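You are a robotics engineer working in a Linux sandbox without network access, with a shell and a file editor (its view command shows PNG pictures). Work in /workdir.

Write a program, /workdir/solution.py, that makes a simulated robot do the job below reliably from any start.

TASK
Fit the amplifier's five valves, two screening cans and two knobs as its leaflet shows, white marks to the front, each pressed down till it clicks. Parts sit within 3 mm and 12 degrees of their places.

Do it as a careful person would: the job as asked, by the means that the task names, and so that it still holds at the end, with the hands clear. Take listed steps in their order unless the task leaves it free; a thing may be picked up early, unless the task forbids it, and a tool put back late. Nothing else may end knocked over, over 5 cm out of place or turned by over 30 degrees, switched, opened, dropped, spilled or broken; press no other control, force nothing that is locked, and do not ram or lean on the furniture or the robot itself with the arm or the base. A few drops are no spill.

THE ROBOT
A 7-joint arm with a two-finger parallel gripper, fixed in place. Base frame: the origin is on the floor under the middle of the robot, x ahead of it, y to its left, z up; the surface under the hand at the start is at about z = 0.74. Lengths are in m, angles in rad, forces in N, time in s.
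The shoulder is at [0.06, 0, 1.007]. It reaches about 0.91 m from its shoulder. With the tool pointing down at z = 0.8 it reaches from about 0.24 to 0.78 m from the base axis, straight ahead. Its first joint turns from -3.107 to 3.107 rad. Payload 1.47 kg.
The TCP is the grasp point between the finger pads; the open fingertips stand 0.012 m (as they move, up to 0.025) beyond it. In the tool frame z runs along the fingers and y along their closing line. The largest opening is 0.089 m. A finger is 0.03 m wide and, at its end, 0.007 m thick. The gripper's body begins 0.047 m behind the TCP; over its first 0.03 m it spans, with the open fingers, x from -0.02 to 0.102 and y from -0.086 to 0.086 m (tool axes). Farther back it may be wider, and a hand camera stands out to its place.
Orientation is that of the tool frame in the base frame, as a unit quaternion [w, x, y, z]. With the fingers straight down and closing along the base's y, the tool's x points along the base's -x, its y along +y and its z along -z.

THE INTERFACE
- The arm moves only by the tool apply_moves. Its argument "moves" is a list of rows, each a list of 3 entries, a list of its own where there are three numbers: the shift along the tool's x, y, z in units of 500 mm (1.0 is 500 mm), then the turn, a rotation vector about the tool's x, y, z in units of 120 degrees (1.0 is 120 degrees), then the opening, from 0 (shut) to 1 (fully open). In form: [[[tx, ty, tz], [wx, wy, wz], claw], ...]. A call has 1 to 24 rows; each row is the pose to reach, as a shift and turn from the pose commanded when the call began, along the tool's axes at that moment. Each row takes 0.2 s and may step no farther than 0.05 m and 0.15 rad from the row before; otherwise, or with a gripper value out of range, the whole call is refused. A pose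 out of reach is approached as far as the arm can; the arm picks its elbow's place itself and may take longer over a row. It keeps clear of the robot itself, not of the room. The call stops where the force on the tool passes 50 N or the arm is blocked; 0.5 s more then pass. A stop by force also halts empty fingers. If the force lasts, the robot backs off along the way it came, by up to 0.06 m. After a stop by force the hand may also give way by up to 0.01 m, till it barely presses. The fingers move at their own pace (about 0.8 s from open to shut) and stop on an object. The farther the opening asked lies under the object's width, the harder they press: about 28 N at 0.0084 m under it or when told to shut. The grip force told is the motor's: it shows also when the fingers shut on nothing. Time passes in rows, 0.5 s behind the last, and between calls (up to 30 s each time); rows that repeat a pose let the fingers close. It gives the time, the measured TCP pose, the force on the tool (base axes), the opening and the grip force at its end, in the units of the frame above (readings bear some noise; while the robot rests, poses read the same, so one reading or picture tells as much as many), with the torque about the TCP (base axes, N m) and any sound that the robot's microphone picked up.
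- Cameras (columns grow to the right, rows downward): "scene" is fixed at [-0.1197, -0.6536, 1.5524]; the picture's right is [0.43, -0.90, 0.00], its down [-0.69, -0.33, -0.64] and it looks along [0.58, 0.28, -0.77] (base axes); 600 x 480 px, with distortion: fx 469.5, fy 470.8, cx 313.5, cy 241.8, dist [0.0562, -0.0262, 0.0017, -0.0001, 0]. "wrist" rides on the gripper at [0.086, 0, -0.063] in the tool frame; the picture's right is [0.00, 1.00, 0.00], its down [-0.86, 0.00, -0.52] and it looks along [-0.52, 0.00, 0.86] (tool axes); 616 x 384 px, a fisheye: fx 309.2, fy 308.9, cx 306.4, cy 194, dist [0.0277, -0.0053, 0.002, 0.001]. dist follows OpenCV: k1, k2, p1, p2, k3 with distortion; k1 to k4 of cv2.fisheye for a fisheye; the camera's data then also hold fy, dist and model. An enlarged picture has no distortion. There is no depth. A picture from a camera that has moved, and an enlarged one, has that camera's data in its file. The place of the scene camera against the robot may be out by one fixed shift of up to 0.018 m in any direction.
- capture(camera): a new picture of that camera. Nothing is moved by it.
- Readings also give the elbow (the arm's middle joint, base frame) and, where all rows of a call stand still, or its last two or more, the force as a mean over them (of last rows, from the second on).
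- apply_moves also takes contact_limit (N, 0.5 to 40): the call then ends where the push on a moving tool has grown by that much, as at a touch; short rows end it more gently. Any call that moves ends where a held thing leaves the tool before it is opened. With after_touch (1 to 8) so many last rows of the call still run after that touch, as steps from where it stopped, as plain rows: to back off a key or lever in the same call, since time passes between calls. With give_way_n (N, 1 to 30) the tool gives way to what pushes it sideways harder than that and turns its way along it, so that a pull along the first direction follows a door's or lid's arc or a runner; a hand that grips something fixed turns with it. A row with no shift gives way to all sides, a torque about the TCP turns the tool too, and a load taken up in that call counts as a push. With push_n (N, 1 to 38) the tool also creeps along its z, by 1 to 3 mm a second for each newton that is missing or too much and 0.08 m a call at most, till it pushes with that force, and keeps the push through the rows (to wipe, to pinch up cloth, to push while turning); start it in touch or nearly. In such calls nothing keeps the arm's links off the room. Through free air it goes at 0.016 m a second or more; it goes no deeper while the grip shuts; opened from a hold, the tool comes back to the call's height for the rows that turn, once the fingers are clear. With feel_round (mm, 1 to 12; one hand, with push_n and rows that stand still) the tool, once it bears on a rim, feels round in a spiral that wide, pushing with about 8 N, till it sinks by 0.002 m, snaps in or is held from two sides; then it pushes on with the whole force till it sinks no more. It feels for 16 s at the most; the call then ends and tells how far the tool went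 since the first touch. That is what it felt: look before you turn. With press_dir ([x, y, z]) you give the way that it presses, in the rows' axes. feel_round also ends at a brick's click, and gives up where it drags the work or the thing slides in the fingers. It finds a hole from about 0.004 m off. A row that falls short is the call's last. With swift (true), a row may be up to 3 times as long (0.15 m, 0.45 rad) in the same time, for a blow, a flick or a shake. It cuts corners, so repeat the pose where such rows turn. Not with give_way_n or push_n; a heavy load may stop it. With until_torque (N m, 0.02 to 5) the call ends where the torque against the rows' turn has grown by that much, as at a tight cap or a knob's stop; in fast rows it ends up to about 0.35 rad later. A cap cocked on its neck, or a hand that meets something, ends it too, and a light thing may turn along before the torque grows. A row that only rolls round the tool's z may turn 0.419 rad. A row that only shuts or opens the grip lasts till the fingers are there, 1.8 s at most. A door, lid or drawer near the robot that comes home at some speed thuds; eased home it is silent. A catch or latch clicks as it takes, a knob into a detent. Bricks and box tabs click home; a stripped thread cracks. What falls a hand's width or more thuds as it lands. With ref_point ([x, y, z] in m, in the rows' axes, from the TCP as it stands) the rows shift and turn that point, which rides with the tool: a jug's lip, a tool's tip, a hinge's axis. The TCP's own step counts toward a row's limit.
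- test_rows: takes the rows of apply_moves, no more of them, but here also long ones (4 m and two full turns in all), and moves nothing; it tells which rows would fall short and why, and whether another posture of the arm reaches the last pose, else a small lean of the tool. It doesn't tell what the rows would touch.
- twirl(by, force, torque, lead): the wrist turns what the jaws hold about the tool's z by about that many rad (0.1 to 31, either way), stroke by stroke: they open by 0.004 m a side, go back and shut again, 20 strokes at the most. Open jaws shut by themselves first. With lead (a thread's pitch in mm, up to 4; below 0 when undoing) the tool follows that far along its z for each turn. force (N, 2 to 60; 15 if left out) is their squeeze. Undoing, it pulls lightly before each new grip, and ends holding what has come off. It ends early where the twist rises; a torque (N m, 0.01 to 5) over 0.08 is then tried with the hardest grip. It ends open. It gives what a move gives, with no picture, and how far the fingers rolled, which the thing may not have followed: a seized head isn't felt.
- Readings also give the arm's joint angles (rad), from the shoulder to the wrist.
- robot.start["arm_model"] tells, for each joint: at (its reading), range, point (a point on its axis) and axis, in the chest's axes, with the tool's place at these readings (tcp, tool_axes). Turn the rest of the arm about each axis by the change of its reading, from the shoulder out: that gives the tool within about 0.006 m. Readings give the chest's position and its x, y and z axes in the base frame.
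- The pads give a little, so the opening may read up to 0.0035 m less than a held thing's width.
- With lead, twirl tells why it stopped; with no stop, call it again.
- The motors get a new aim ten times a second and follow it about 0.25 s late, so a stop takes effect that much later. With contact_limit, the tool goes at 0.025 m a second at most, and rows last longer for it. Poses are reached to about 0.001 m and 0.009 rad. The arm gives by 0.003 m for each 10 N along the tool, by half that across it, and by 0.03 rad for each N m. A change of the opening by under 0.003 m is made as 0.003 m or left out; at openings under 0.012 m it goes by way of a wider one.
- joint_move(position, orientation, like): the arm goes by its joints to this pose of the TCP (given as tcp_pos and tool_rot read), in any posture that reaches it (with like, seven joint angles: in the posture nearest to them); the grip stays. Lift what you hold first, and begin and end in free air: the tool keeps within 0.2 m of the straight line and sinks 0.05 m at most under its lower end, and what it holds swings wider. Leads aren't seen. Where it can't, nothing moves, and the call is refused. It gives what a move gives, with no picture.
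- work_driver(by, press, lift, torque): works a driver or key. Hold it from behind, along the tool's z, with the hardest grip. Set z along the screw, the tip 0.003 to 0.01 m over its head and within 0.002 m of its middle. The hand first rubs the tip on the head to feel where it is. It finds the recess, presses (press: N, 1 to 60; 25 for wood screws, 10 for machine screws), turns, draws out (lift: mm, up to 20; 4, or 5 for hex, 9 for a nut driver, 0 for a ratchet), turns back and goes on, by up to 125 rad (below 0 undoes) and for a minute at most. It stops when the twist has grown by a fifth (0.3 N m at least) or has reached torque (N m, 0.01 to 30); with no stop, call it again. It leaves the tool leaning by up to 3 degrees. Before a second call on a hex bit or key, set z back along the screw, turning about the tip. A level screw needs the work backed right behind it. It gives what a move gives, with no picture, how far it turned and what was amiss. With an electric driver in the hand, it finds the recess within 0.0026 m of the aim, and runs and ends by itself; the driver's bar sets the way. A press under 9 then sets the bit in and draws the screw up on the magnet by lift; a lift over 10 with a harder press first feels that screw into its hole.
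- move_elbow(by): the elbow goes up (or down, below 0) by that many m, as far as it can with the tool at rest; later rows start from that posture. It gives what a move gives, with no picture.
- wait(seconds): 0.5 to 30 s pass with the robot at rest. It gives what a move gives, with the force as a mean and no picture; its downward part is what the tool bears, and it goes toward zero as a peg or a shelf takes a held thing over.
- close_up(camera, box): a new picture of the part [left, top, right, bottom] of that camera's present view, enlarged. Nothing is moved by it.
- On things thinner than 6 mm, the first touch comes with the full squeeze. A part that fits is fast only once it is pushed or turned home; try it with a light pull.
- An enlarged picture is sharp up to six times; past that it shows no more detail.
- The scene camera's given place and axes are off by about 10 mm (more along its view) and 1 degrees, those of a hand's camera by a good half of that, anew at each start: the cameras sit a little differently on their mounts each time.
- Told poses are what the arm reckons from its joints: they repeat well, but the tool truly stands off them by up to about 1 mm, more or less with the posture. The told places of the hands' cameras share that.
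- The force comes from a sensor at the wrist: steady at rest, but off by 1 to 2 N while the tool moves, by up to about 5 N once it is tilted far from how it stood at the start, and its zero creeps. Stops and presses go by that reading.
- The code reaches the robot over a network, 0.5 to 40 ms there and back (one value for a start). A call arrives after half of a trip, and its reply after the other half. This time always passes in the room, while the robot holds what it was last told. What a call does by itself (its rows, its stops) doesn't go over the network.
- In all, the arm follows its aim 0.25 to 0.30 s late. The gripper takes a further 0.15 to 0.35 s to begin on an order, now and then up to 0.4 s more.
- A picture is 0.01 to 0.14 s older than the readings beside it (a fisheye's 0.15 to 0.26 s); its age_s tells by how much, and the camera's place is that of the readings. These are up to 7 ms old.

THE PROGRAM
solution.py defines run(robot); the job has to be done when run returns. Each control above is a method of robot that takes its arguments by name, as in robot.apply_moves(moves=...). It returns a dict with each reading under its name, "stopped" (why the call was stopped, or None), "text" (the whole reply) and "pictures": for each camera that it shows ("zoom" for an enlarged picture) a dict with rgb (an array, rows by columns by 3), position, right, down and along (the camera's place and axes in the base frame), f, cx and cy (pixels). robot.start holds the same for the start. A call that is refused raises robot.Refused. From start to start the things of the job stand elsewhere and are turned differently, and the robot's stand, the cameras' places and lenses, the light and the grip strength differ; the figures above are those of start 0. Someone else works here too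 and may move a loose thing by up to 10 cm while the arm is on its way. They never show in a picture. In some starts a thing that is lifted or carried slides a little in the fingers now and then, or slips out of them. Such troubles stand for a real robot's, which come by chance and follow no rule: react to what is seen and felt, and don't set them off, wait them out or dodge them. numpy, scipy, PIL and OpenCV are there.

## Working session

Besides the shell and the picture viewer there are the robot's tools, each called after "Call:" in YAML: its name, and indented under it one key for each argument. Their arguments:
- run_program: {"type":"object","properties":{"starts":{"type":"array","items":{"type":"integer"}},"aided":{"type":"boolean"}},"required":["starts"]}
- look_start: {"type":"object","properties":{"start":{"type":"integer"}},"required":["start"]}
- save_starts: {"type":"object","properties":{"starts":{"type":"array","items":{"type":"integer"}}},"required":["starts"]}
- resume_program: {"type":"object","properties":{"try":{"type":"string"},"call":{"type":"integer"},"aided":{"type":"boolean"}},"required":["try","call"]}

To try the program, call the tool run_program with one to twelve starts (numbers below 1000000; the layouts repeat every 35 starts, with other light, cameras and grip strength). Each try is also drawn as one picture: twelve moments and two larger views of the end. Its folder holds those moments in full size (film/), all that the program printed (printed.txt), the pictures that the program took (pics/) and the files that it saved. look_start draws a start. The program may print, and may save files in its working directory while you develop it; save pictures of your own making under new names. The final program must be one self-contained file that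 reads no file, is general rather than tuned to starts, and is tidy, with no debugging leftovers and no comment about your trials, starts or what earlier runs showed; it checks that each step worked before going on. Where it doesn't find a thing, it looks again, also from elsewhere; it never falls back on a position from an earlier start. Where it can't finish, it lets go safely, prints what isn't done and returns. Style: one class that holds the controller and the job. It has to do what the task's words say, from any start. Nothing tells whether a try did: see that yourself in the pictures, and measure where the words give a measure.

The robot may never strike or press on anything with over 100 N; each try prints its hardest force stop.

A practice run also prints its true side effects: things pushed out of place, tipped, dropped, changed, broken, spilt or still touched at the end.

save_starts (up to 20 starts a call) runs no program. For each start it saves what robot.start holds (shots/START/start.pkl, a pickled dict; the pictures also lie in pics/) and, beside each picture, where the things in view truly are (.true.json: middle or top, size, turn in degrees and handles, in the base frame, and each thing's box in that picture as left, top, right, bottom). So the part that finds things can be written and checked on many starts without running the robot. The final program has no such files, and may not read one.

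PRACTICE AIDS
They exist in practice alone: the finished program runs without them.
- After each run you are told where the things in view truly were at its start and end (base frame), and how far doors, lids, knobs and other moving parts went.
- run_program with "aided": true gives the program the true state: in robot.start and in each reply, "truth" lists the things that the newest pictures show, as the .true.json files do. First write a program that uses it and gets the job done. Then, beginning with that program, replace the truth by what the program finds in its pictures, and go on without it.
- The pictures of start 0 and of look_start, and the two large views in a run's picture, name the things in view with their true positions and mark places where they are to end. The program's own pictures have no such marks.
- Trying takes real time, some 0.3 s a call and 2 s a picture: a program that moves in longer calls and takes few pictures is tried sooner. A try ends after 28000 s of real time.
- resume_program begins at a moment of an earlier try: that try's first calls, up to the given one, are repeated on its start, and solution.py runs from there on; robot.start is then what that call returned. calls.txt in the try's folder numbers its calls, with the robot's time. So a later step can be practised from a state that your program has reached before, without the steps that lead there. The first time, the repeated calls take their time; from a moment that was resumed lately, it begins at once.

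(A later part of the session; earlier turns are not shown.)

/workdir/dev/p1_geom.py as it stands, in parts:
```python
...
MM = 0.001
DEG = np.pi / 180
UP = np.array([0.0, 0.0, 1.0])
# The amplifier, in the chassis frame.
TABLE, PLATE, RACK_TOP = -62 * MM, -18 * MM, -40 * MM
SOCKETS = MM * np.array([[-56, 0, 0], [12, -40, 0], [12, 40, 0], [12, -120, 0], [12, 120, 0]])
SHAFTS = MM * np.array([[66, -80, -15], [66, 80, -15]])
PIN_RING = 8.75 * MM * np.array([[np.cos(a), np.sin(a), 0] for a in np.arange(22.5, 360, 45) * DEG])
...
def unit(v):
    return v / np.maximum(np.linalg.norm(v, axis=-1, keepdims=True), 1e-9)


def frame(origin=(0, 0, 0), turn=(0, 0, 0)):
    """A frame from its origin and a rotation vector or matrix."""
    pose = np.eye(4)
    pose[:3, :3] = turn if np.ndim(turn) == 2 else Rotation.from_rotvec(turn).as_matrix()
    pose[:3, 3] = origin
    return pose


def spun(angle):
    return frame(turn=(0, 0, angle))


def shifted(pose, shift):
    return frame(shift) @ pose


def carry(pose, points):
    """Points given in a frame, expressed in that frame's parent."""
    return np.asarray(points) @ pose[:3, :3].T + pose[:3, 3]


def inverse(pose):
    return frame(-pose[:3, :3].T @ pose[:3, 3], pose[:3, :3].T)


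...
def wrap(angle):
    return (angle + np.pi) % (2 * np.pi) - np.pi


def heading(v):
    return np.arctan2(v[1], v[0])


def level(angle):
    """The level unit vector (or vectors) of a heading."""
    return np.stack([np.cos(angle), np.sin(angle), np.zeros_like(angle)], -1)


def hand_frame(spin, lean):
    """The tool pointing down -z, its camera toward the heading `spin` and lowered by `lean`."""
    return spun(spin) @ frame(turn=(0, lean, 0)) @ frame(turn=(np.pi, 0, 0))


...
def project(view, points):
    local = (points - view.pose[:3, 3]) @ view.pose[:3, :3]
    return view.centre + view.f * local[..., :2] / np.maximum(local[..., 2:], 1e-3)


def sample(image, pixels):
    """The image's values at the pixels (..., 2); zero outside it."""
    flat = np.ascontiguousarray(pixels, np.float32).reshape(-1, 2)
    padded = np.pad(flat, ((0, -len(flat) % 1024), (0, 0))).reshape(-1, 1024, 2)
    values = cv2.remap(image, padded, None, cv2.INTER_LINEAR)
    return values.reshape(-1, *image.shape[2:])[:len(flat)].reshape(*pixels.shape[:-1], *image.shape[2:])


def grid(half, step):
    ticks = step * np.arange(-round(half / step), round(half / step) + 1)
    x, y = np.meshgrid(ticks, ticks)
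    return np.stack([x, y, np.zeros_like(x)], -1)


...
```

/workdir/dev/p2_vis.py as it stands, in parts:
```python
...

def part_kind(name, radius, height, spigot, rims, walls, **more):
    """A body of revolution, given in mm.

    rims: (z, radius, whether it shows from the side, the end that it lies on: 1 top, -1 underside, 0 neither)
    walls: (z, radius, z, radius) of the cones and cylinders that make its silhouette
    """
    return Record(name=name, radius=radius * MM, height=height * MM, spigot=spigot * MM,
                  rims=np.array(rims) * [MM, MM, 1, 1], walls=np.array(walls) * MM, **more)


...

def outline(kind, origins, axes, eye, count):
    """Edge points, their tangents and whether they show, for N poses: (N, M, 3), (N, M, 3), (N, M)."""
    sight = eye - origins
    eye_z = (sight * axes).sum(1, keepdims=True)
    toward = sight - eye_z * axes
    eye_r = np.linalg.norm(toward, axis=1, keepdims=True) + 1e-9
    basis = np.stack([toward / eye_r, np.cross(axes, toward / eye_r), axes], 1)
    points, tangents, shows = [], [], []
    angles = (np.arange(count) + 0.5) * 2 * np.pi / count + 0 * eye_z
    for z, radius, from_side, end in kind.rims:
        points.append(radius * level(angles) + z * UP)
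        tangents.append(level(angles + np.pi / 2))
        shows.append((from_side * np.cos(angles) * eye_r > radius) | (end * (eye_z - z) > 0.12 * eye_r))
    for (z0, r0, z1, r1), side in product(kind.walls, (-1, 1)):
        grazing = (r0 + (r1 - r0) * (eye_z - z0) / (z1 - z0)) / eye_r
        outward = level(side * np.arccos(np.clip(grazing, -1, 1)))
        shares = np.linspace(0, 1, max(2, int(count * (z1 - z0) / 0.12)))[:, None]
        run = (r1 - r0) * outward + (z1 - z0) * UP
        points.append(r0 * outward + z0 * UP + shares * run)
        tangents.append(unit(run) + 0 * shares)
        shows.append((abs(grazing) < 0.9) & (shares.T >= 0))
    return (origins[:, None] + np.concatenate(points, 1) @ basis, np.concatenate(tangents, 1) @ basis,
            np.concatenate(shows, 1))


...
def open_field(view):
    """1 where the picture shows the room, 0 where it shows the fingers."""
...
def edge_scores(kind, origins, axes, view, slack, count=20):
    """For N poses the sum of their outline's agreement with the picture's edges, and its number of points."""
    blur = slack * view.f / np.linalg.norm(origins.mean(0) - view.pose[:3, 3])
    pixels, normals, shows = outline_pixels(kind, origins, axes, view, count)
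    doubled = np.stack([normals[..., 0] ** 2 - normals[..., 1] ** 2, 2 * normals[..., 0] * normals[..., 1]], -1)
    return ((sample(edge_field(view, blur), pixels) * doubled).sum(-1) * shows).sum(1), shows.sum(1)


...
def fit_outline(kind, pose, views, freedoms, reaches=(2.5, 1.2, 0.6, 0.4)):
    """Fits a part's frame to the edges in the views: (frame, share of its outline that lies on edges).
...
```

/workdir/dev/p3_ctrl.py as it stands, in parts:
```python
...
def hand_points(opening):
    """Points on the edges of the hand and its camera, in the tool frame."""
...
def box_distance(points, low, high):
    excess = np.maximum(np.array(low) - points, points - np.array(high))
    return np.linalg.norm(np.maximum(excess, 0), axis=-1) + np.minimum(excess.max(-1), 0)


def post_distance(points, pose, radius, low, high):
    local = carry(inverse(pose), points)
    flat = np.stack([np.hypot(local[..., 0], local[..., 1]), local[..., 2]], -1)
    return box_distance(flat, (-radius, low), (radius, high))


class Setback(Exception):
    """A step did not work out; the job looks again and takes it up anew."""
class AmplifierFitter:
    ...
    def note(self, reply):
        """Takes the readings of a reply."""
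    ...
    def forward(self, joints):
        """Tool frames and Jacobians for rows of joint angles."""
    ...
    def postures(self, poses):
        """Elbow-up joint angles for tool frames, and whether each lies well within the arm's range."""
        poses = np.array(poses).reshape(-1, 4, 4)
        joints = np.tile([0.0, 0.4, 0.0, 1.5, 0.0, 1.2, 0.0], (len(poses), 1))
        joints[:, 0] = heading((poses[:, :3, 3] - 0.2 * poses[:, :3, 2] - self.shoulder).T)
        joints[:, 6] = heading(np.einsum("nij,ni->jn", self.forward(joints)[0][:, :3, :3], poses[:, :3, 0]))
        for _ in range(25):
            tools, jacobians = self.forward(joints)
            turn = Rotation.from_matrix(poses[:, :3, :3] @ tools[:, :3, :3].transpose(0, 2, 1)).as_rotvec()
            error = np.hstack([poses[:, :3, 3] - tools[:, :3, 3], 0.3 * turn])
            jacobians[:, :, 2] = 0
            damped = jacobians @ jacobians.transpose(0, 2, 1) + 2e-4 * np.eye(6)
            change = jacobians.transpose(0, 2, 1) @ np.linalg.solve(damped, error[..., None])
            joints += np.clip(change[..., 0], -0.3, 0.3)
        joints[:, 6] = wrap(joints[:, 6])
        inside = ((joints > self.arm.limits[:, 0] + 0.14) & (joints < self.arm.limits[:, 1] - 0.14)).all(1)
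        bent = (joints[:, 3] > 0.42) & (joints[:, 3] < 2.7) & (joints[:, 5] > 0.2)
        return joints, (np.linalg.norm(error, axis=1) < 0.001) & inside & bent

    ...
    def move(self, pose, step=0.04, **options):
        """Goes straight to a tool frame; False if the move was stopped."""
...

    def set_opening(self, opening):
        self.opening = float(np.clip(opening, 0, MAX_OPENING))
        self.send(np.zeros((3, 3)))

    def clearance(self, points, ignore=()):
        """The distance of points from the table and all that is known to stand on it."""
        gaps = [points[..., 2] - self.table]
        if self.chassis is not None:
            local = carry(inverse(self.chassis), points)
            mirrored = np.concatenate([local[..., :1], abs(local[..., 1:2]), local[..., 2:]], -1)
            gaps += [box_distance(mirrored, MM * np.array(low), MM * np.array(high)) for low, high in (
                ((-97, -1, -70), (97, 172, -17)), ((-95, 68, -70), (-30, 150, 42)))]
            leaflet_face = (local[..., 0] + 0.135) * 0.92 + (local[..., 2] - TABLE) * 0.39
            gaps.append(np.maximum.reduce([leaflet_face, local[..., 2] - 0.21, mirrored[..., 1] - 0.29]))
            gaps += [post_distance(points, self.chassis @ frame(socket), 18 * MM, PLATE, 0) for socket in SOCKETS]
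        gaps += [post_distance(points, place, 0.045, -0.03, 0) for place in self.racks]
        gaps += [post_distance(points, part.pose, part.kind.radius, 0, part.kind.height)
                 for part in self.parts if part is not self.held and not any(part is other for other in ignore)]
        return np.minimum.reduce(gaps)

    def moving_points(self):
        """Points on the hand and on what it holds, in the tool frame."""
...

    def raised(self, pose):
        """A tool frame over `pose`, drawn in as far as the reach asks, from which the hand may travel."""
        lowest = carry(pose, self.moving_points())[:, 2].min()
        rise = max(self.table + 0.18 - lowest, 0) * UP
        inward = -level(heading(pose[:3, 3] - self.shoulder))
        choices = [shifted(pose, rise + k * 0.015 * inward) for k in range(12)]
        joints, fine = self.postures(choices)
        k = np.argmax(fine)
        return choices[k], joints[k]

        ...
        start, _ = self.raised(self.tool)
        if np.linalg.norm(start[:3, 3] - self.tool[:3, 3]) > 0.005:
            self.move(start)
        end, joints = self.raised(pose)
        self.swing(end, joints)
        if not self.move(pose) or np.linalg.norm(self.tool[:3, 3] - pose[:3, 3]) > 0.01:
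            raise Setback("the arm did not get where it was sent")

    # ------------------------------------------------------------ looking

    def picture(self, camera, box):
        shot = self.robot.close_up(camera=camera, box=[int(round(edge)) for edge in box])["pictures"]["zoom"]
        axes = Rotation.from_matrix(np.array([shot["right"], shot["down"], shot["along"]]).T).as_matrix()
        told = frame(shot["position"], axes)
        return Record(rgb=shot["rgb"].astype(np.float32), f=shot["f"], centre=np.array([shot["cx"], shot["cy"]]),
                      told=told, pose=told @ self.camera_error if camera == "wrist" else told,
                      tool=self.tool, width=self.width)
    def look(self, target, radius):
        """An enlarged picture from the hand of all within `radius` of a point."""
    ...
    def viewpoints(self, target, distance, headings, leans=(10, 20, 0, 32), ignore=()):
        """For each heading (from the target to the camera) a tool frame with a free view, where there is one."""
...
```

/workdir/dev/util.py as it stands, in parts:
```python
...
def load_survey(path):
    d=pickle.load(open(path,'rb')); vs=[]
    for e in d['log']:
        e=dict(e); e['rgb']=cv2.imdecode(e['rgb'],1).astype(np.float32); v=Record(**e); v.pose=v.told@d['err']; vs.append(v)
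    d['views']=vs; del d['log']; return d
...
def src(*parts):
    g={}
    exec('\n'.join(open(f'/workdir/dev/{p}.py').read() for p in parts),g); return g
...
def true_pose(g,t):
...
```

```bash
cd /workdir; python - <<'E'
import json,glob,numpy as np
for s in (0,3,5,13):
    T={}
    for f in glob.glob(f'shots/{s}/pics/*.true.json'):
        d=json.load(open(f)); d=d if isinstance(d,list) else d.get('things',d)
        for t in d: T[(t['name'],)+tuple(t['centre'])]=t
    for t in T.values():
        if s==3 or 'rack' in t['name']: print(s,{k:v for k,v in t.items() if k!='box'})
E
python - <<'E'
import pickle
d=pickle.load(open('/workdir/shots/3/start.pkl','rb')); print(d.keys()); print(d['arm_model']); print(d['text'][:1500])
E
```

```text
0 {'name': 'long valve rack', 'centre': [0.67, -0.289, 0.751], 'size': [0.064, 0.225, 0.022], 'yaw': -136.0, 'tilt': 0, 'foot_top_z': [0.74, 0.762]}
0 {'name': 'short valve rack', 'centre': [0.301, -0.598, 0.751], 'size': [0.064, 0.15, 0.022], 'yaw': -135.0, 'tilt': 0, 'foot_top_z': [0.74, 0.762]}
3 {'name': 'brown based valve', 'centre': [0.691, 0.123, 0.798], 'size': [0.042, 0.041, 0.1], 'yaw': -68.0, 'tilt': 0, 'foot_top_z': [0.748, 0.848]}
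3 {'name': 'black based valve', 'centre': [0.616, 0.119, 0.796], 'size': [0.032, 0.032, 0.096], 'yaw': -38.0, 'tilt': 0, 'foot_top_z': [0.748, 0.844]}
3 {'name': 'black based valve', 'centre': [0.585, -0.351, 0.796], 'size': [0.032, 0.032, 0.096], 'yaw': -131.0, 'tilt': 0, 'foot_top_z': [0.748, 0.844]}
3 {'name': 'red valve', 'centre': [0.511, -0.362, 0.784], 'size': [0.032, 0.032, 0.072], 'yaw': -46.0, 'tilt': 0, 'foot_top_z': [0.748, 0.82]}
3 {'name': 'red valve', 'centre': [0.549, 0.11, 0.784], 'size': [0.032, 0.032, 0.072], 'yaw': 164.0, 'tilt': 0, 'foot_top_z': [0.748, 0.82]}
3 {'name': 'screening can', 'centre': [0.623, 0.244, 0.78], 'size': [0.041, 0.041, 0.08], 'yaw': -53.0, 'tilt': 0, 'foot_top_z': [0.74, 0.82]}
3 {'name': 'screening can', 'centre': [0.621, -0.464, 0.78], 'size': [0.041, 0.041, 0.08], 'yaw': -87.0, 'tilt': 0, 'foot_top_z': [0.74, 0.82]}
3 {'name': 'pointer knob', 'centre': [0.427, 0.177, 0.749], 'size': [0.032, 0.034, 0.019], 'yaw': -83.0, 'tilt': 0, 'foot_top_z': [0.74, 0.759]}
3 {'name': 'pointer knob', 'centre': [0.424, -0.437, 0.749], 'size': [0.032, 0.034, 0.019], 'yaw': -86.0, 'tilt': 0, 'foot_top_z': [0.74, 0.759]}
3 {'name': 'amplifier chassis', 'centre': [0.6, -0.12, 0.792], 'size': [0.344, 0.194, 0.104], 'yaw': -90.0, 'tilt': 0, 'foot_top_z': [0.74, 0.844]}
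5 {'name': 'short valve rack', 'centre': [0.561, -0.211, 0.751], 'size': [0.064, 0.15, 0.022], 'yaw': -90.0, 'tilt': 0, 'foot_top_z': [0.74, 0.762]}
5 {'name': 'long valve rack', 'centre': [0.54, 0.26, 0.751], 'size': [0.064, 0.225, 0.022], 'yaw': -88.0, 'tilt': 0, 'foot_top_z': [0.74, 0.762]}
13 {'name': 'short valve rack', 'centre': [0.582, -0.401, 0.751], 'size': [0.064, 0.15, 0.022], 'yaw': -87.0, 'tilt': 0, 'foot_top_z': [0.74, 0.762]}
dict_keys(['stopped', 'text', 'clock', 'tcp_pos', 'tool_rot', 'force', 'wrist_torque', 'gripper_width', 'gripper_force', 'joint angles', 'elbow', 'chest position', 'chest axes', 'pictures', 'arm_model'])
{'at': [-1.58406, -0.76986, 0.75869, 2.02703, 0.5044, 1.70763, 2.2328], 'range': [[-3.05433, 3.05433], [-2.02458, 2.05949], [-3.05433, 3.05433], [-0.05236, 3.15905], [-3.05433, 3.05433], [-1.65806, 3.10669], [-3.05433, 3.05433]], 'point': [[0.06, 0.0, 0.0], [0.06, 0.0, 0.0], [0.0627, 0.2039, 0.2104], [0.0984, 0.1761, 0.2369], [0.3303, -0.0616, 0.3511], [0.3303, -0.0616, 0.3511], [0.377, -0.1217, 0.2541]], 'axis': [[0.0, 0.0, 1.0], [0.9999, -0.0132, 0.0], [0.0092, 0.696, 0.718], [0.7322, 0.4843, -0.4788], [0.6073, -0.7826, 0.1371], [0.79, 0.6131, 0.0], [0.0005, -0.0006, -1.0]], 'slides': [False, False, False, False, False, False, False], 'tcp': [0.377, -0.1218, 0.1043], 'tool_axes': [[-1.0, 0.002, -0.0005], [0.002, 1.0, -0.0006], [0.0005, -0.0006, -1.0]]}
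clock: 0.0
tcp_pos: [0.3769, -0.1221, 1.1112]
tool_rot: [0.0, 0.001, 1.0, 0.0]
force: [0.0, 0.0, 0.0]
wrist_torque: [0.0, 0.0, 0.0]
gripper_width: 0.0887
gripper_force: 0.1
joint angles: [-1.585, -0.77, 0.759, 2.026, 0.504, 1.707, 2.232]
elbow: [0.0988, 0.1761, 1.2441]
chest position: [0.0, -0.0001, 1.007]
chest axes: [[1.0, -0.0004, 0.0], [0.0004, 1.0, 0.0], [0.0, 0.0, 1.0]]
```

```bash
cd /workdir; python - <<'E'
s=open('dev/p1_geom.py').read()
s=s.replace("TABLE, PLATE, RACK_TOP = -62 * MM, -18 * MM, -40 * MM","TABLE, PLATE, RACK_TOP = -62 * MM, -16 * MM, -40 * MM")
s=s.replace("SHAFTS = MM * np.array([[66, -80, -15], [66, 80, -15]])","SHAFTS = MM * np.array([[68, -80, -14], [68, 80, -14]])\nTICK = MM * np.array([22, 0, -2])  # the red tick on the plate, from its shaft")
open('dev/p1_geom.py','w').write(s)

s=open('dev/p2_vis.py').read()
a=s.index('def part_kind'); b=s.index('def outline(')
s=s[:a]+'''def shape(radius, height, rims, walls):
    """A body of revolution, given in mm.

    rims: (z, radius, whether it shows from the side, the end that it lies on: 1 top, -1 underside, 0 neither)
    walls: (z, radius, z, radius) of the cones and cylinders that make its silhouette
    """
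    return Record(radius=radius * MM, height=height * MM,
                  rims=np.array(rims) * [MM, MM, 1, 1], walls=np.array(walls) * MM)


def part_kind(name, body, grip, width, spigot, entry, hover, mark):
    """A kind of part, given in mm.

    grip, width: the height over its underside at which the TCP takes it, and how wide it is there
    spigot: how far its spigot stands out below
    entry, hover: the heights over its seat at which it meets the seat's mouth and at which it is measured
    mark: the two ends of its white mark as (radius, z), and the mark's width
    """
    return Record(**vars(body), name=name, grip=grip * MM, width=width * MM, spigot=spigot * MM,
                  entry=entry * MM, hover=hover * MM, mark=mark and MM * np.array(mark))


def valve_kind(name, radius, height, rims, wall, grip, width):
    body = shape(radius, height, [(0.25, 15.75, 1, -1), (17.25, 16, 1, 0), *rims], [(1, 15.9, 16, 15.9), wall])
    return part_kind(name, body, grip, width, spigot=14, entry=14, hover=40, mark=(16, 3, 16, 13, 3.6))


BROWN = valve_kind("brown valve", 21, 86, [(64.75, 12, 1, 0), (80.5, 13, 1, 1), (86, 7.5, 1, 1)],
                   (26, 15, 48, 20.7), grip=64, width=41)
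BLACK = valve_kind("black valve", 16, 82, [(60.25, 12, 1, 0), (71.75, 14.5, 1, 0), (78.75, 11.5, 1, 1)],
                   (24, 15, 70, 15), grip=70, width=30)
RED = valve_kind("red valve", 16, 58, [(56.25, 10, 1, 1)], (24, 13.5, 50, 13.5), grip=50, width=27)
CAN = part_kind("screening can",
                shape(20.5, 80, [(0, 20.5, 1, -1), (80, 20.5, 1, 1), (80, 8.75, 0, 1), (0, 18.5, 0, -1)],
                      [(2, 20.5, 78, 20.5)]),
                grip=68, width=41, spigot=0, entry=16, hover=84, mark=None)
KNOB = part_kind("knob", shape(16, 19, [(0, 15.75, 1, -1), (17.75, 11.75, 1, 1)], [(5, 12, 17, 12)]),
                 grip=30, width=24, spigot=0, entry=13, hover=30, mark=(4, 19, 15, 19, 2.2))
SOCKET = shape(18.25, 16, [(0, 18.2, 1, -1), (14.5, 18, 1, 1)], [(1, 18.25, 14, 18.25)])


'''+s[b:]
s=s.rstrip()+'''


def likely_frames(kind, stances, spots, views, count):
    """The frames, among the stances set at a grid of spots, whose outlines agree best with the views."""
    slack = 0.4 * np.linalg.norm(spots[0, 1] - spots[0, 0])
    scores = []
    for stance in stances:
        origins = (spots + stance[:3, 3]).reshape(-1, 3)
        sums, counts = np.sum([edge_scores(kind, origins, stance[:3, 2] + 0 * origins, view, slack)
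                               for view in views], 0)
        scores.append((sums / (counts + 15)).reshape(spots.shape[:2]))
    best, which = np.max(scores, 0), np.argmax(scores, 0)
    peaks = np.argwhere(best == cv2.dilate(best, np.ones((9, 9))))
    peaks = peaks[np.argsort(-best[tuple(peaks.T)])[:count]]
    return [shifted(stances[which[row, col]], spots[row, col]) for row, col in peaks]


def find_mark(kind, pose, views):
    """The turn about the part's z at which its white mark is seen, or None."""
    r0, z0, r1, z1, wide = kind.mark
    angles = np.arange(-180, 180) * DEG
    across = wide * np.array([-1, -0.8, -0.15, 0.15, 0.8, 1])
    line = np.linspace([r0, z0], [r1, z1], 8)
    points = (line[:, 0, None, None] * level(angles)[:, None, None] + line[:, 1, None, None] * UP
              + across[:, None] * level(angles + np.pi / 2)[:, None, None])
    normals = unit((z1 - z0) * level(angles) - (r1 - r0) * UP * np.sign(z1 - z0 - MM))
    total, weight = 0, 0
    for view in views:
        sight = unit(carry(inverse(pose), view.pose[:3, 3]) - points[:, 4, 2])
        pixels = project(view, carry(pose, points))
        pale = np.log(sample(view.rgb, pixels)[..., 1:].min(-1) + 10)
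        contrast = pale[..., 2:4].min(-1) - np.maximum(pale[..., :2].min(-1), pale[..., 4:].min(-1))
        facing = np.clip(5 * (normals * sight).sum(1) - 0.7, 0, 1) * (sample(open_field(view), pixels) > 0.99).all((1, 2))
        total, weight = total + facing * np.quantile(contrast, 0.3, axis=1), weight + facing
    scores = total / np.maximum(weight, 1)
    if scores.max() < 0.3:
        return None
    near = np.clip(scores - 0.4 * scores.max(), 0, None) * (abs(wrap(angles - angles[scores.argmax()])) < 15 * DEG)
    return heading(near @ level(angles))


def find_tick(view, shaft):
    """The shift of the red tick from its place in front of a shaft's frame, or None."""
    patch = grid(8 * MM, 0.1 * MM)
    colours = sample(view.rgb, project(view, carry(shaft, patch + TICK))) + 5
    redness = np.log(colours[..., 0] / colours[..., 1])
    redness = np.clip(redness - np.median(redness) - 0.2, 0, 0.3)
    match = cv2.filter2D(redness, -1, np.ones((21, 61)) / (21 * 61))
    if match.max() < 0.12:
        return None
    redness *= (abs(patch - patch.reshape(-1, 3)[match.argmax()]) < [4 * MM, 2 * MM, 1]).all(-1)
    return shaft[:3, :3] @ np.average(patch.reshape(-1, 3), axis=0, weights=redness.ravel())
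'''
open('dev/p2_vis.py','w').write(s)
E
cat > dev/t8.py <<'E'
from util import *
g=src('p1_geom','p2_vis','p3_ctrl'); globals().update(g)
F=np.diag([3e-3,3e-3,0.5e-3,0.002,0.002,0.05])
for f in sorted(glob.glob('runs/01[12]_start*/survey.pkl')):
  d=load_survey(f); vs=[v for v in d['views'] if not isinstance(v.tag,str)]; out=[]
  for a,b in zip(vs[::2],vs[1::2]):
    k,P=true_pose(g,a.tag)
    if k is CAN: continue
    Q,sh=fit_outline(k,P,[a,b],F,(4,2.5,1.2,0.6))
    m=[find_mark(k,Q,V) for V in ([a],[b],[a,b])]
    out.append(k.name[:3]+f' {sh:.2f} '+'/'.join('-' if x is None else f'{x/DEG:.0f}' for x in m))
  print(f[5:16],' | '.join(out))
E
python dev/t8.py
```

```text
011_start0/ bla 0.86 -/-1/-1 | red 0.90 -0/-/-0 | kno 0.67 -1/1/0 | bro 0.55 -6/-1/-4 | bla 0.88 0/-/1 | red 0.91 -/-1/-1 | kno 0.62 -3/1/-1
011_start26 kno 0.80 0/1/1 | bla 0.82 -/-1/-1 | red 0.88 -0/-/-0 | bro 0.65 -/-0/-2 | bla 0.86 -0/0/0 | red 0.73 -/-0/-0 | kno 0.74 -0/2/2
012_start11 kno 0.85 -1/1/0 | red 0.67 1/-/1 | bla 0.80 -/0/-0 | bro 0.84 -1/-1/-1 | bla 0.77 -0/-/1 | red 0.88 -/-1/-1 | kno 0.67 6/0/2
012_start13 red 0.87 -1/-/-1 | bla 0.82 -0/-0/-1 | kno 0.92 0/0/0 | red 0.90 -/-0/-0 | bla 0.87 -0/-/-0 | bro 0.87 0/-/0 | kno 0.89 -1/0/-0
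012_start17 kno 0.88 -1/1/-0 | bla 0.78 -/1/0 | red 0.72 1/-/1 | kno 0.72 0/3/1 | bro 0.85 -1/-1/-1 | bla 0.88 0/-/0 | red 0.86 -/-0/-0
012_start28 kno 0.89 -0/-1/-0 | red 0.52 -2/-/-2 | bla 0.74 -/-1/-2 | bro 0.86 -0/-1/-1 | bla 0.79 0/-/1 | red 0.76 -/-1/-1 | kno 0.73 2/-1/-0
012_start3/ kno 0.86 -1/1/-0 | red 0.67 -1/-/-1 | bla 0.74 -2/-1/-1 | red 0.87 -/-/- | bla 0.85 0/-/0 | bro 0.68 0/-/1 | kno 0.75 -1/2/1
012_start30 kno 0.90 1/0/1 | bla 0.87 -/-0/-1 | red 0.88 -0/-/-0 | bro 0.59 1/4/2 | bla 0.84 1/-/2 | red 0.89 -/-0/-0 | kno 0.74 3/-1/0
012_start32 kno 0.92 -1/1/-0 | red 0.85 -1/-/-1 | bla 0.86 -/-0/-1 | bro 0.73 -1/-1/-1 | bla 0.90 0/-/1 | red 0.90 -/-1/-1 | kno 0.72 -0/-0/-0
012_start5/ kno 0.84 3/-0/1 | red 0.89 -0/-/-0 | bla 0.83 -/1/1 | red 0.89 -/-0/-0 | bro 0.80 -/-/- | bla 0.79 -0/-/1 | kno 0.79 -1/0/-0
012_start8/ kno 0.88 1/-1/1 | red 0.87 -1/-/-1 | bla 0.83 -1/1/0 | bro 0.81 -2/-/-1 | bla 0.89 -1/-/-1 | red 0.87 -/-0/-0 | kno 0.81 -2/2/0
012_start9/ kno 0.87 2/-0/1 | red 0.75 0/-/0 | bla 0.90 -/0/-0 | bro 0.84 -0/-1/-1 | bla 0.89 -0/-/1 | red 0.90 -/-1/-1 | kno 0.89 -1/-0/-0
```

```bash
cd /workdir; python - <<'E'
s=open('dev/p3_ctrl.py').read()
s=s.replace("        bent = (joints[:, 3] > 0.42) & (joints[:, 3] < 2.7) & (joints[:, 5] > 0.2)\n","        bent = (joints[:, 3] > 0.42) & (joints[:, 3] < 2.7) & (abs(joints[:, 4]) < 1.6) & (joints[:, 5] > 0.2)\n")
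s=s.replace("((-97, -1, -70), (97, 172, -17))","((-97, -1, -70), (97, 172, -15))")
s=s.replace("        gaps += [post_distance(points, place, 0.045, -0.03, 0) for place in self.racks]\n",
"        gaps += [box_distance(carry(inverse(place), points), (-0.04, -0.034, -0.03), (0.04, 0.034, 0))\n                 for place in self.racks]\n")
a=s.index('    def set_opening'); 
s=s[:a]+'''    def settle(self, pose, point):
        """Goes to a tool frame and corrects till a point of the tool frame is where it should be."""
        for _ in range(5):
            if not self.move(pose):
                raise Setback("the hand met something on its way")
            if np.linalg.norm(carry(self.tool, point) - carry(pose, point)) < 0.3 * MM:
                return

    def feel(self, pose):
        """Goes straight toward a tool frame till a light touch; True if there was one."""
        return not self.move(pose, step=4 * MM, contact_limit=4)

'''+s[a:]
a=s.index('    def raised'); b=s.index('    # ------------------------------------------------------------ looking')
s=s[:a]+'''    def raised(self, pose, height):
        """A tool frame over `pose` with the hand that high over the table, drawn in as far as the reach asks."""
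        lowest = carry(pose, self.moving_points())[:, 2].min()
        rise = max(self.table + height - lowest, 0) * UP
        inward = -level(heading(pose[:3, 3] - self.shoulder))
        choices = [shifted(pose, rise + k * 0.015 * inward) for k in range(12)]
        joints, fine = self.postures(choices)
        k = np.argmax(fine)
        return choices[k], joints[k]

    def travel(self, pose):
        """Goes up, across above everything on the table, and down to a tool frame."""
        points = self.moving_points()[::3]
        for height in (0.15, 0.19, 0.24, 0.3):
            (start, first), (end, last) = self.raised(self.tool, height), self.raised(pose, height)
            path = self.forward(np.linspace(first, last, 25))[0]
            if self.clearance(np.array([carry(tool, points) for tool in path])).min() > 0.025:
                break
        if np.linalg.norm(start[:3, 3] - self.tool[:3, 3]) > 0.005:
            self.move(start)
        self.check_hold()
        self.note(self.robot.joint_move(position=end[:3, 3].tolist(), like=last.tolist(),
                                        orientation=np.roll(Rotation.from_matrix(end[:3, :3]).as_quat(), 1).tolist()))
        self.check_hold()
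        if not self.move(pose) or np.linalg.norm(self.tool[:3, 3] - pose[:3, 3]) > 0.01:
            self.check_hold()
            raise Setback("the arm did not get where it was sent")

    def check_hold(self):
        if self.held and self.width < 0.5 * self.held.kind.width:
            raise Setback(f"the {self.held.kind.name} slipped out of the fingers")

'''+s[b:]
open('dev/p3_ctrl.py','w').write(s)
E
cat > dev/p4_job.py <<'E'

    # ------------------------------------------------------------ finding the parts

    def stances(self, kind, fallen):
        """The ways a part may rest, as frames over a point of the table."""
        upright = [frame((RACK_TOP - TABLE) * UP if kind.spigot else 0 * UP)]
        lying = [frame(kind.radius * UP, (0, 0, turn)) @ frame(turn=(0, -np.pi / 2, 0)) @ frame(-kind.height / 2 * UP)
                 for turn in np.arange(0, 180 if kind is CAN else 360, 10) * DEG]
        return [upright, lying] if kind is CAN or (fallen and kind.spigot) else [upright]

    def refit(self, kind, pose, views, doubt):
        """Fits a resting part's frame, which may be out by `doubt`: (frame, share of its outline seen)."""
        freedoms = np.diag([doubt, doubt, 0.5 * MM, 0.004, 0.004, 0.1])
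        reaches = [reach for reach in (6, 4, 2.5, 1.2, 0.6, 0.4) if reach * MM <= doubt]
        if is_upright(pose):
            return fit_outline(kind, pose, views, freedoms[:5], reaches)
        middle = frame(kind.height / 2 * UP)
        reversed_pose = pose @ middle @ frame(turn=(np.pi, 0, 0)) @ inverse(middle)
        return max((fit_outline(kind, guess, views, freedoms, reaches) for guess in (pose, reversed_pose)),
                   key=lambda fit: fit[1])

    def scan(self, centre, kinds, turns=(35, -35), reach=0.25, fallen=False):
        """Looks at the table round a point and notes the parts that it did not know of."""
        views = []
        for turn in turns:
            headings = heading(self.shoulder - centre) + np.array([turn, 0.6 * turn, 1.4 * turn, 0, 2 * turn]) * DEG
            for pose in self.viewpoints(centre, 0.33, headings, (0, 10, 20, 30), free_sight=False)[:1]:
                self.travel(pose)
                views.append(self.look(centre, 0.23))
        if views:
            self.note_parts(views, centre, kinds, reach, fallen)

    def note_parts(self, views, centre, kinds, reach, fallen):
        finds = []
        for kind in kinds:
            for stances in self.stances(kind, fallen):
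                spots = grid(reach, 3 * MM if len(stances) == 1 else 5 * MM) + [*centre[:2], self.table]
                finds += [(kind, *self.refit(kind, pose, views, 4 * MM))
                          for pose in likely_frames(kind, stances, spots, views, 4)]
        for kind, pose, share in sorted(finds, key=lambda find: -find[2]):
            middle = carry(pose, kind.height / 2 * UP)
            apart = all(np.linalg.norm((middle - middle_of(other))[:2]) > 0.028 for other in self.parts)
            if share > 0.4 and apart and not self.on_chassis(middle):
                self.parts.append(Record(kind=kind, pose=pose, seat=None, share=share))
                if kind.spigot and is_upright(pose):
                    self.racks.append(frame(pose[:3, 3], self.chassis[:3, :3]))

    def on_chassis(self, point):
        return (abs(carry(inverse(self.chassis), point)[:2]) < [0.1, 0.175]).all()

    def survey(self):
        for side in (1, -1):
            self.scan(carry(self.chassis, [0.04, 0.29 * side, TABLE + 0.02]), KINDS)

    def choose(self, seat):
        """The loose part of the seat's kind that is nearest to it; searches the table if none is known."""
        places = [(0.04, 0.29), (0.04, -0.29), (0.24, 0), (0.24, 0.3), (0.24, -0.3), (0, 0.48), (0, -0.48)]
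        for place, turns in [(None, None), *product(places, [(55, -15)]), *product(places, [(15, -55)])]:
            if place:
                self.scan(carry(self.chassis, [*place, TABLE + 0.02]), [seat.kind], turns, fallen=True)
            loose = [part for part in self.parts if part.kind is seat.kind and not part.seat]
            if loose:
                return min(loose, key=lambda part: np.linalg.norm(middle_of(part) - carry(self.chassis, seat.place)))
        raise Setback(f"no {seat.kind.name} was found")

    def forget(self, part):
        self.parts = [other for other in self.parts if other is not part]

    def lose(self, part):
        """Drops a part that is not where it was from the list, and looks for it round there."""
        self.forget(part)
        self.scan(middle_of(part) * [1, 1, 0] + (self.table + 0.02) * UP, [part.kind], reach=0.18, fallen=True)
        raise Setback(f"the {part.kind.name} was not where it had been")

    def inspect(self, part):
        """Measures a part from near, and turns its frame to its white mark."""
        kind, views, used = part.kind, [], []
        home = heading(self.shoulder - middle_of(part))
        for turn in (35, -35, 105, -105, 150):
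            headings = home + (turn + np.array([0, 15, -15, 30, -30, 45])) * DEG
            for pose in self.viewpoints(middle_of(part), 0.2, headings, ignore=[part])[:1]:
                self.travel(pose)
                views.append(self.look(middle_of(part), 0.065))
                used.append(heading(views[-1].pose[:3, 3] - middle_of(part)))
            if len(views) < 2:
                continue
            part.pose, share = self.refit(kind, part.pose, views, 6 * MM)
            if share < 0.4:
                self.lose(part)
            if not kind.mark or not is_upright(part.pose):
                return
            mark = find_mark(kind, part.pose, views)
            if mark is not None:
                part.pose = part.pose @ spun(mark)
                return
        if len(views) < 2:
            raise Setback(f"the {kind.name} cannot be looked at")
        unseen = max(np.arange(0, 360, 5) * DEG, key=lambda angle: abs(wrap(angle - np.array(used))).min())
        part.pose = part.pose @ spun(unseen - heading(part.pose[:3, 0]))

    # ------------------------------------------------------------ planning

    def grasps(self, part, final):
        """Tool frames in the part's frame, the likeliest first.  A final one has the mark in the camera's sight."""
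        kind = part.kind
        if not is_upright(part.pose):
            top = heading(part.pose[2, :3])
            choices = [(abs(roll) + abs(lean - 45) / 2, top + (roll + 180 * flip) * DEG, (-lean if flip else lean))
                       for roll in (0, 15, -15, 30, -30) for lean in range(35, 140, 10) for flip in (0, 1)]
        elif kind is KNOB:
            spins = (15, -15) if final else (15, -15, 165, -165, 45, -45, 135, -135, 90, -90)
            choices = [(abs(lean) + 12 * abs(np.sin(spin * DEG)) ** 2 * 5, spin * DEG, lean)
                       for spin in spins for lean in (0, 8, 16, 24, -8, -16, -24)]
        else:
            spins = range(-45, 46, 15) if final and kind.mark else range(-180, 180, 15)
            choices = [(abs(lean) + abs(spin) / 10 * (kind.mark is not None), spin * DEG, lean)
                       for spin in spins for lean in (0, 8, 16, 24, 32, -8, -16, -24)]
        fingers, found = hand_points(kind.width, fingers_only=True), []
        for _, spin, lean in sorted(choices):
            grasp = frame(kind.grip * UP if is_upright(part.pose) else 0.7 * kind.height * UP) @ hand_frame(spin, lean * DEG)
            tool = part.pose @ grasp
            sunk = self.table + 4 * MM - carry(tool, fingers)[:, 2].min()
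            back = max(sunk, 0) / max(-tool[2, 2], 0.1)
            if back < 14 * MM:
                found.append(grasp @ frame(-back * UP))
        return found

    def plan(self, part, goals, final):
        """The first grasp and goal frame of the part that the arm can serve without touching anything, or None."""
        kind = part.kind
        points = np.vstack([hand_points(kind.width), hand_points(kind.width + OPEN_MARGIN)])
        grasps = self.grasps(part, final)

        def serves(pose, grasps, lift, gap):
            tools = np.array([pose @ grasp for grasp in grasps]).reshape(-1, 4, 4)
            if not len(tools):
                return []
            fine = np.all([self.postures(poses)[1] for poses in (
                tools, frame(lift * UP) @ tools, tools @ frame(-APPROACH * UP))], 0)
            return (grasp for grasp, tool, ok in zip(grasps, tools, fine)
                    if ok and self.clearance(carry(tool, points), [part], table_margin=gap).min() > gap)

        for gap in (8 * MM, 3 * MM):
            pickable = list(islice(serves(part.pose, grasps, 0.05, gap), 60))
            for goal in goals:
                for grasp in serves(goal, pickable, kind.hover, gap):
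                    return grasp, goal
        return None

    def seat_goals(self, seat):
        """The frames in which a part is home; a can may be turned any way."""
        turns = [0] if seat.kind.mark else [25, -25, 45, -45, 0]
        return [self.chassis @ frame(seat.place, (0, 0, turn * DEG)) for turn in turns]
E
```

```text
(no output)
```

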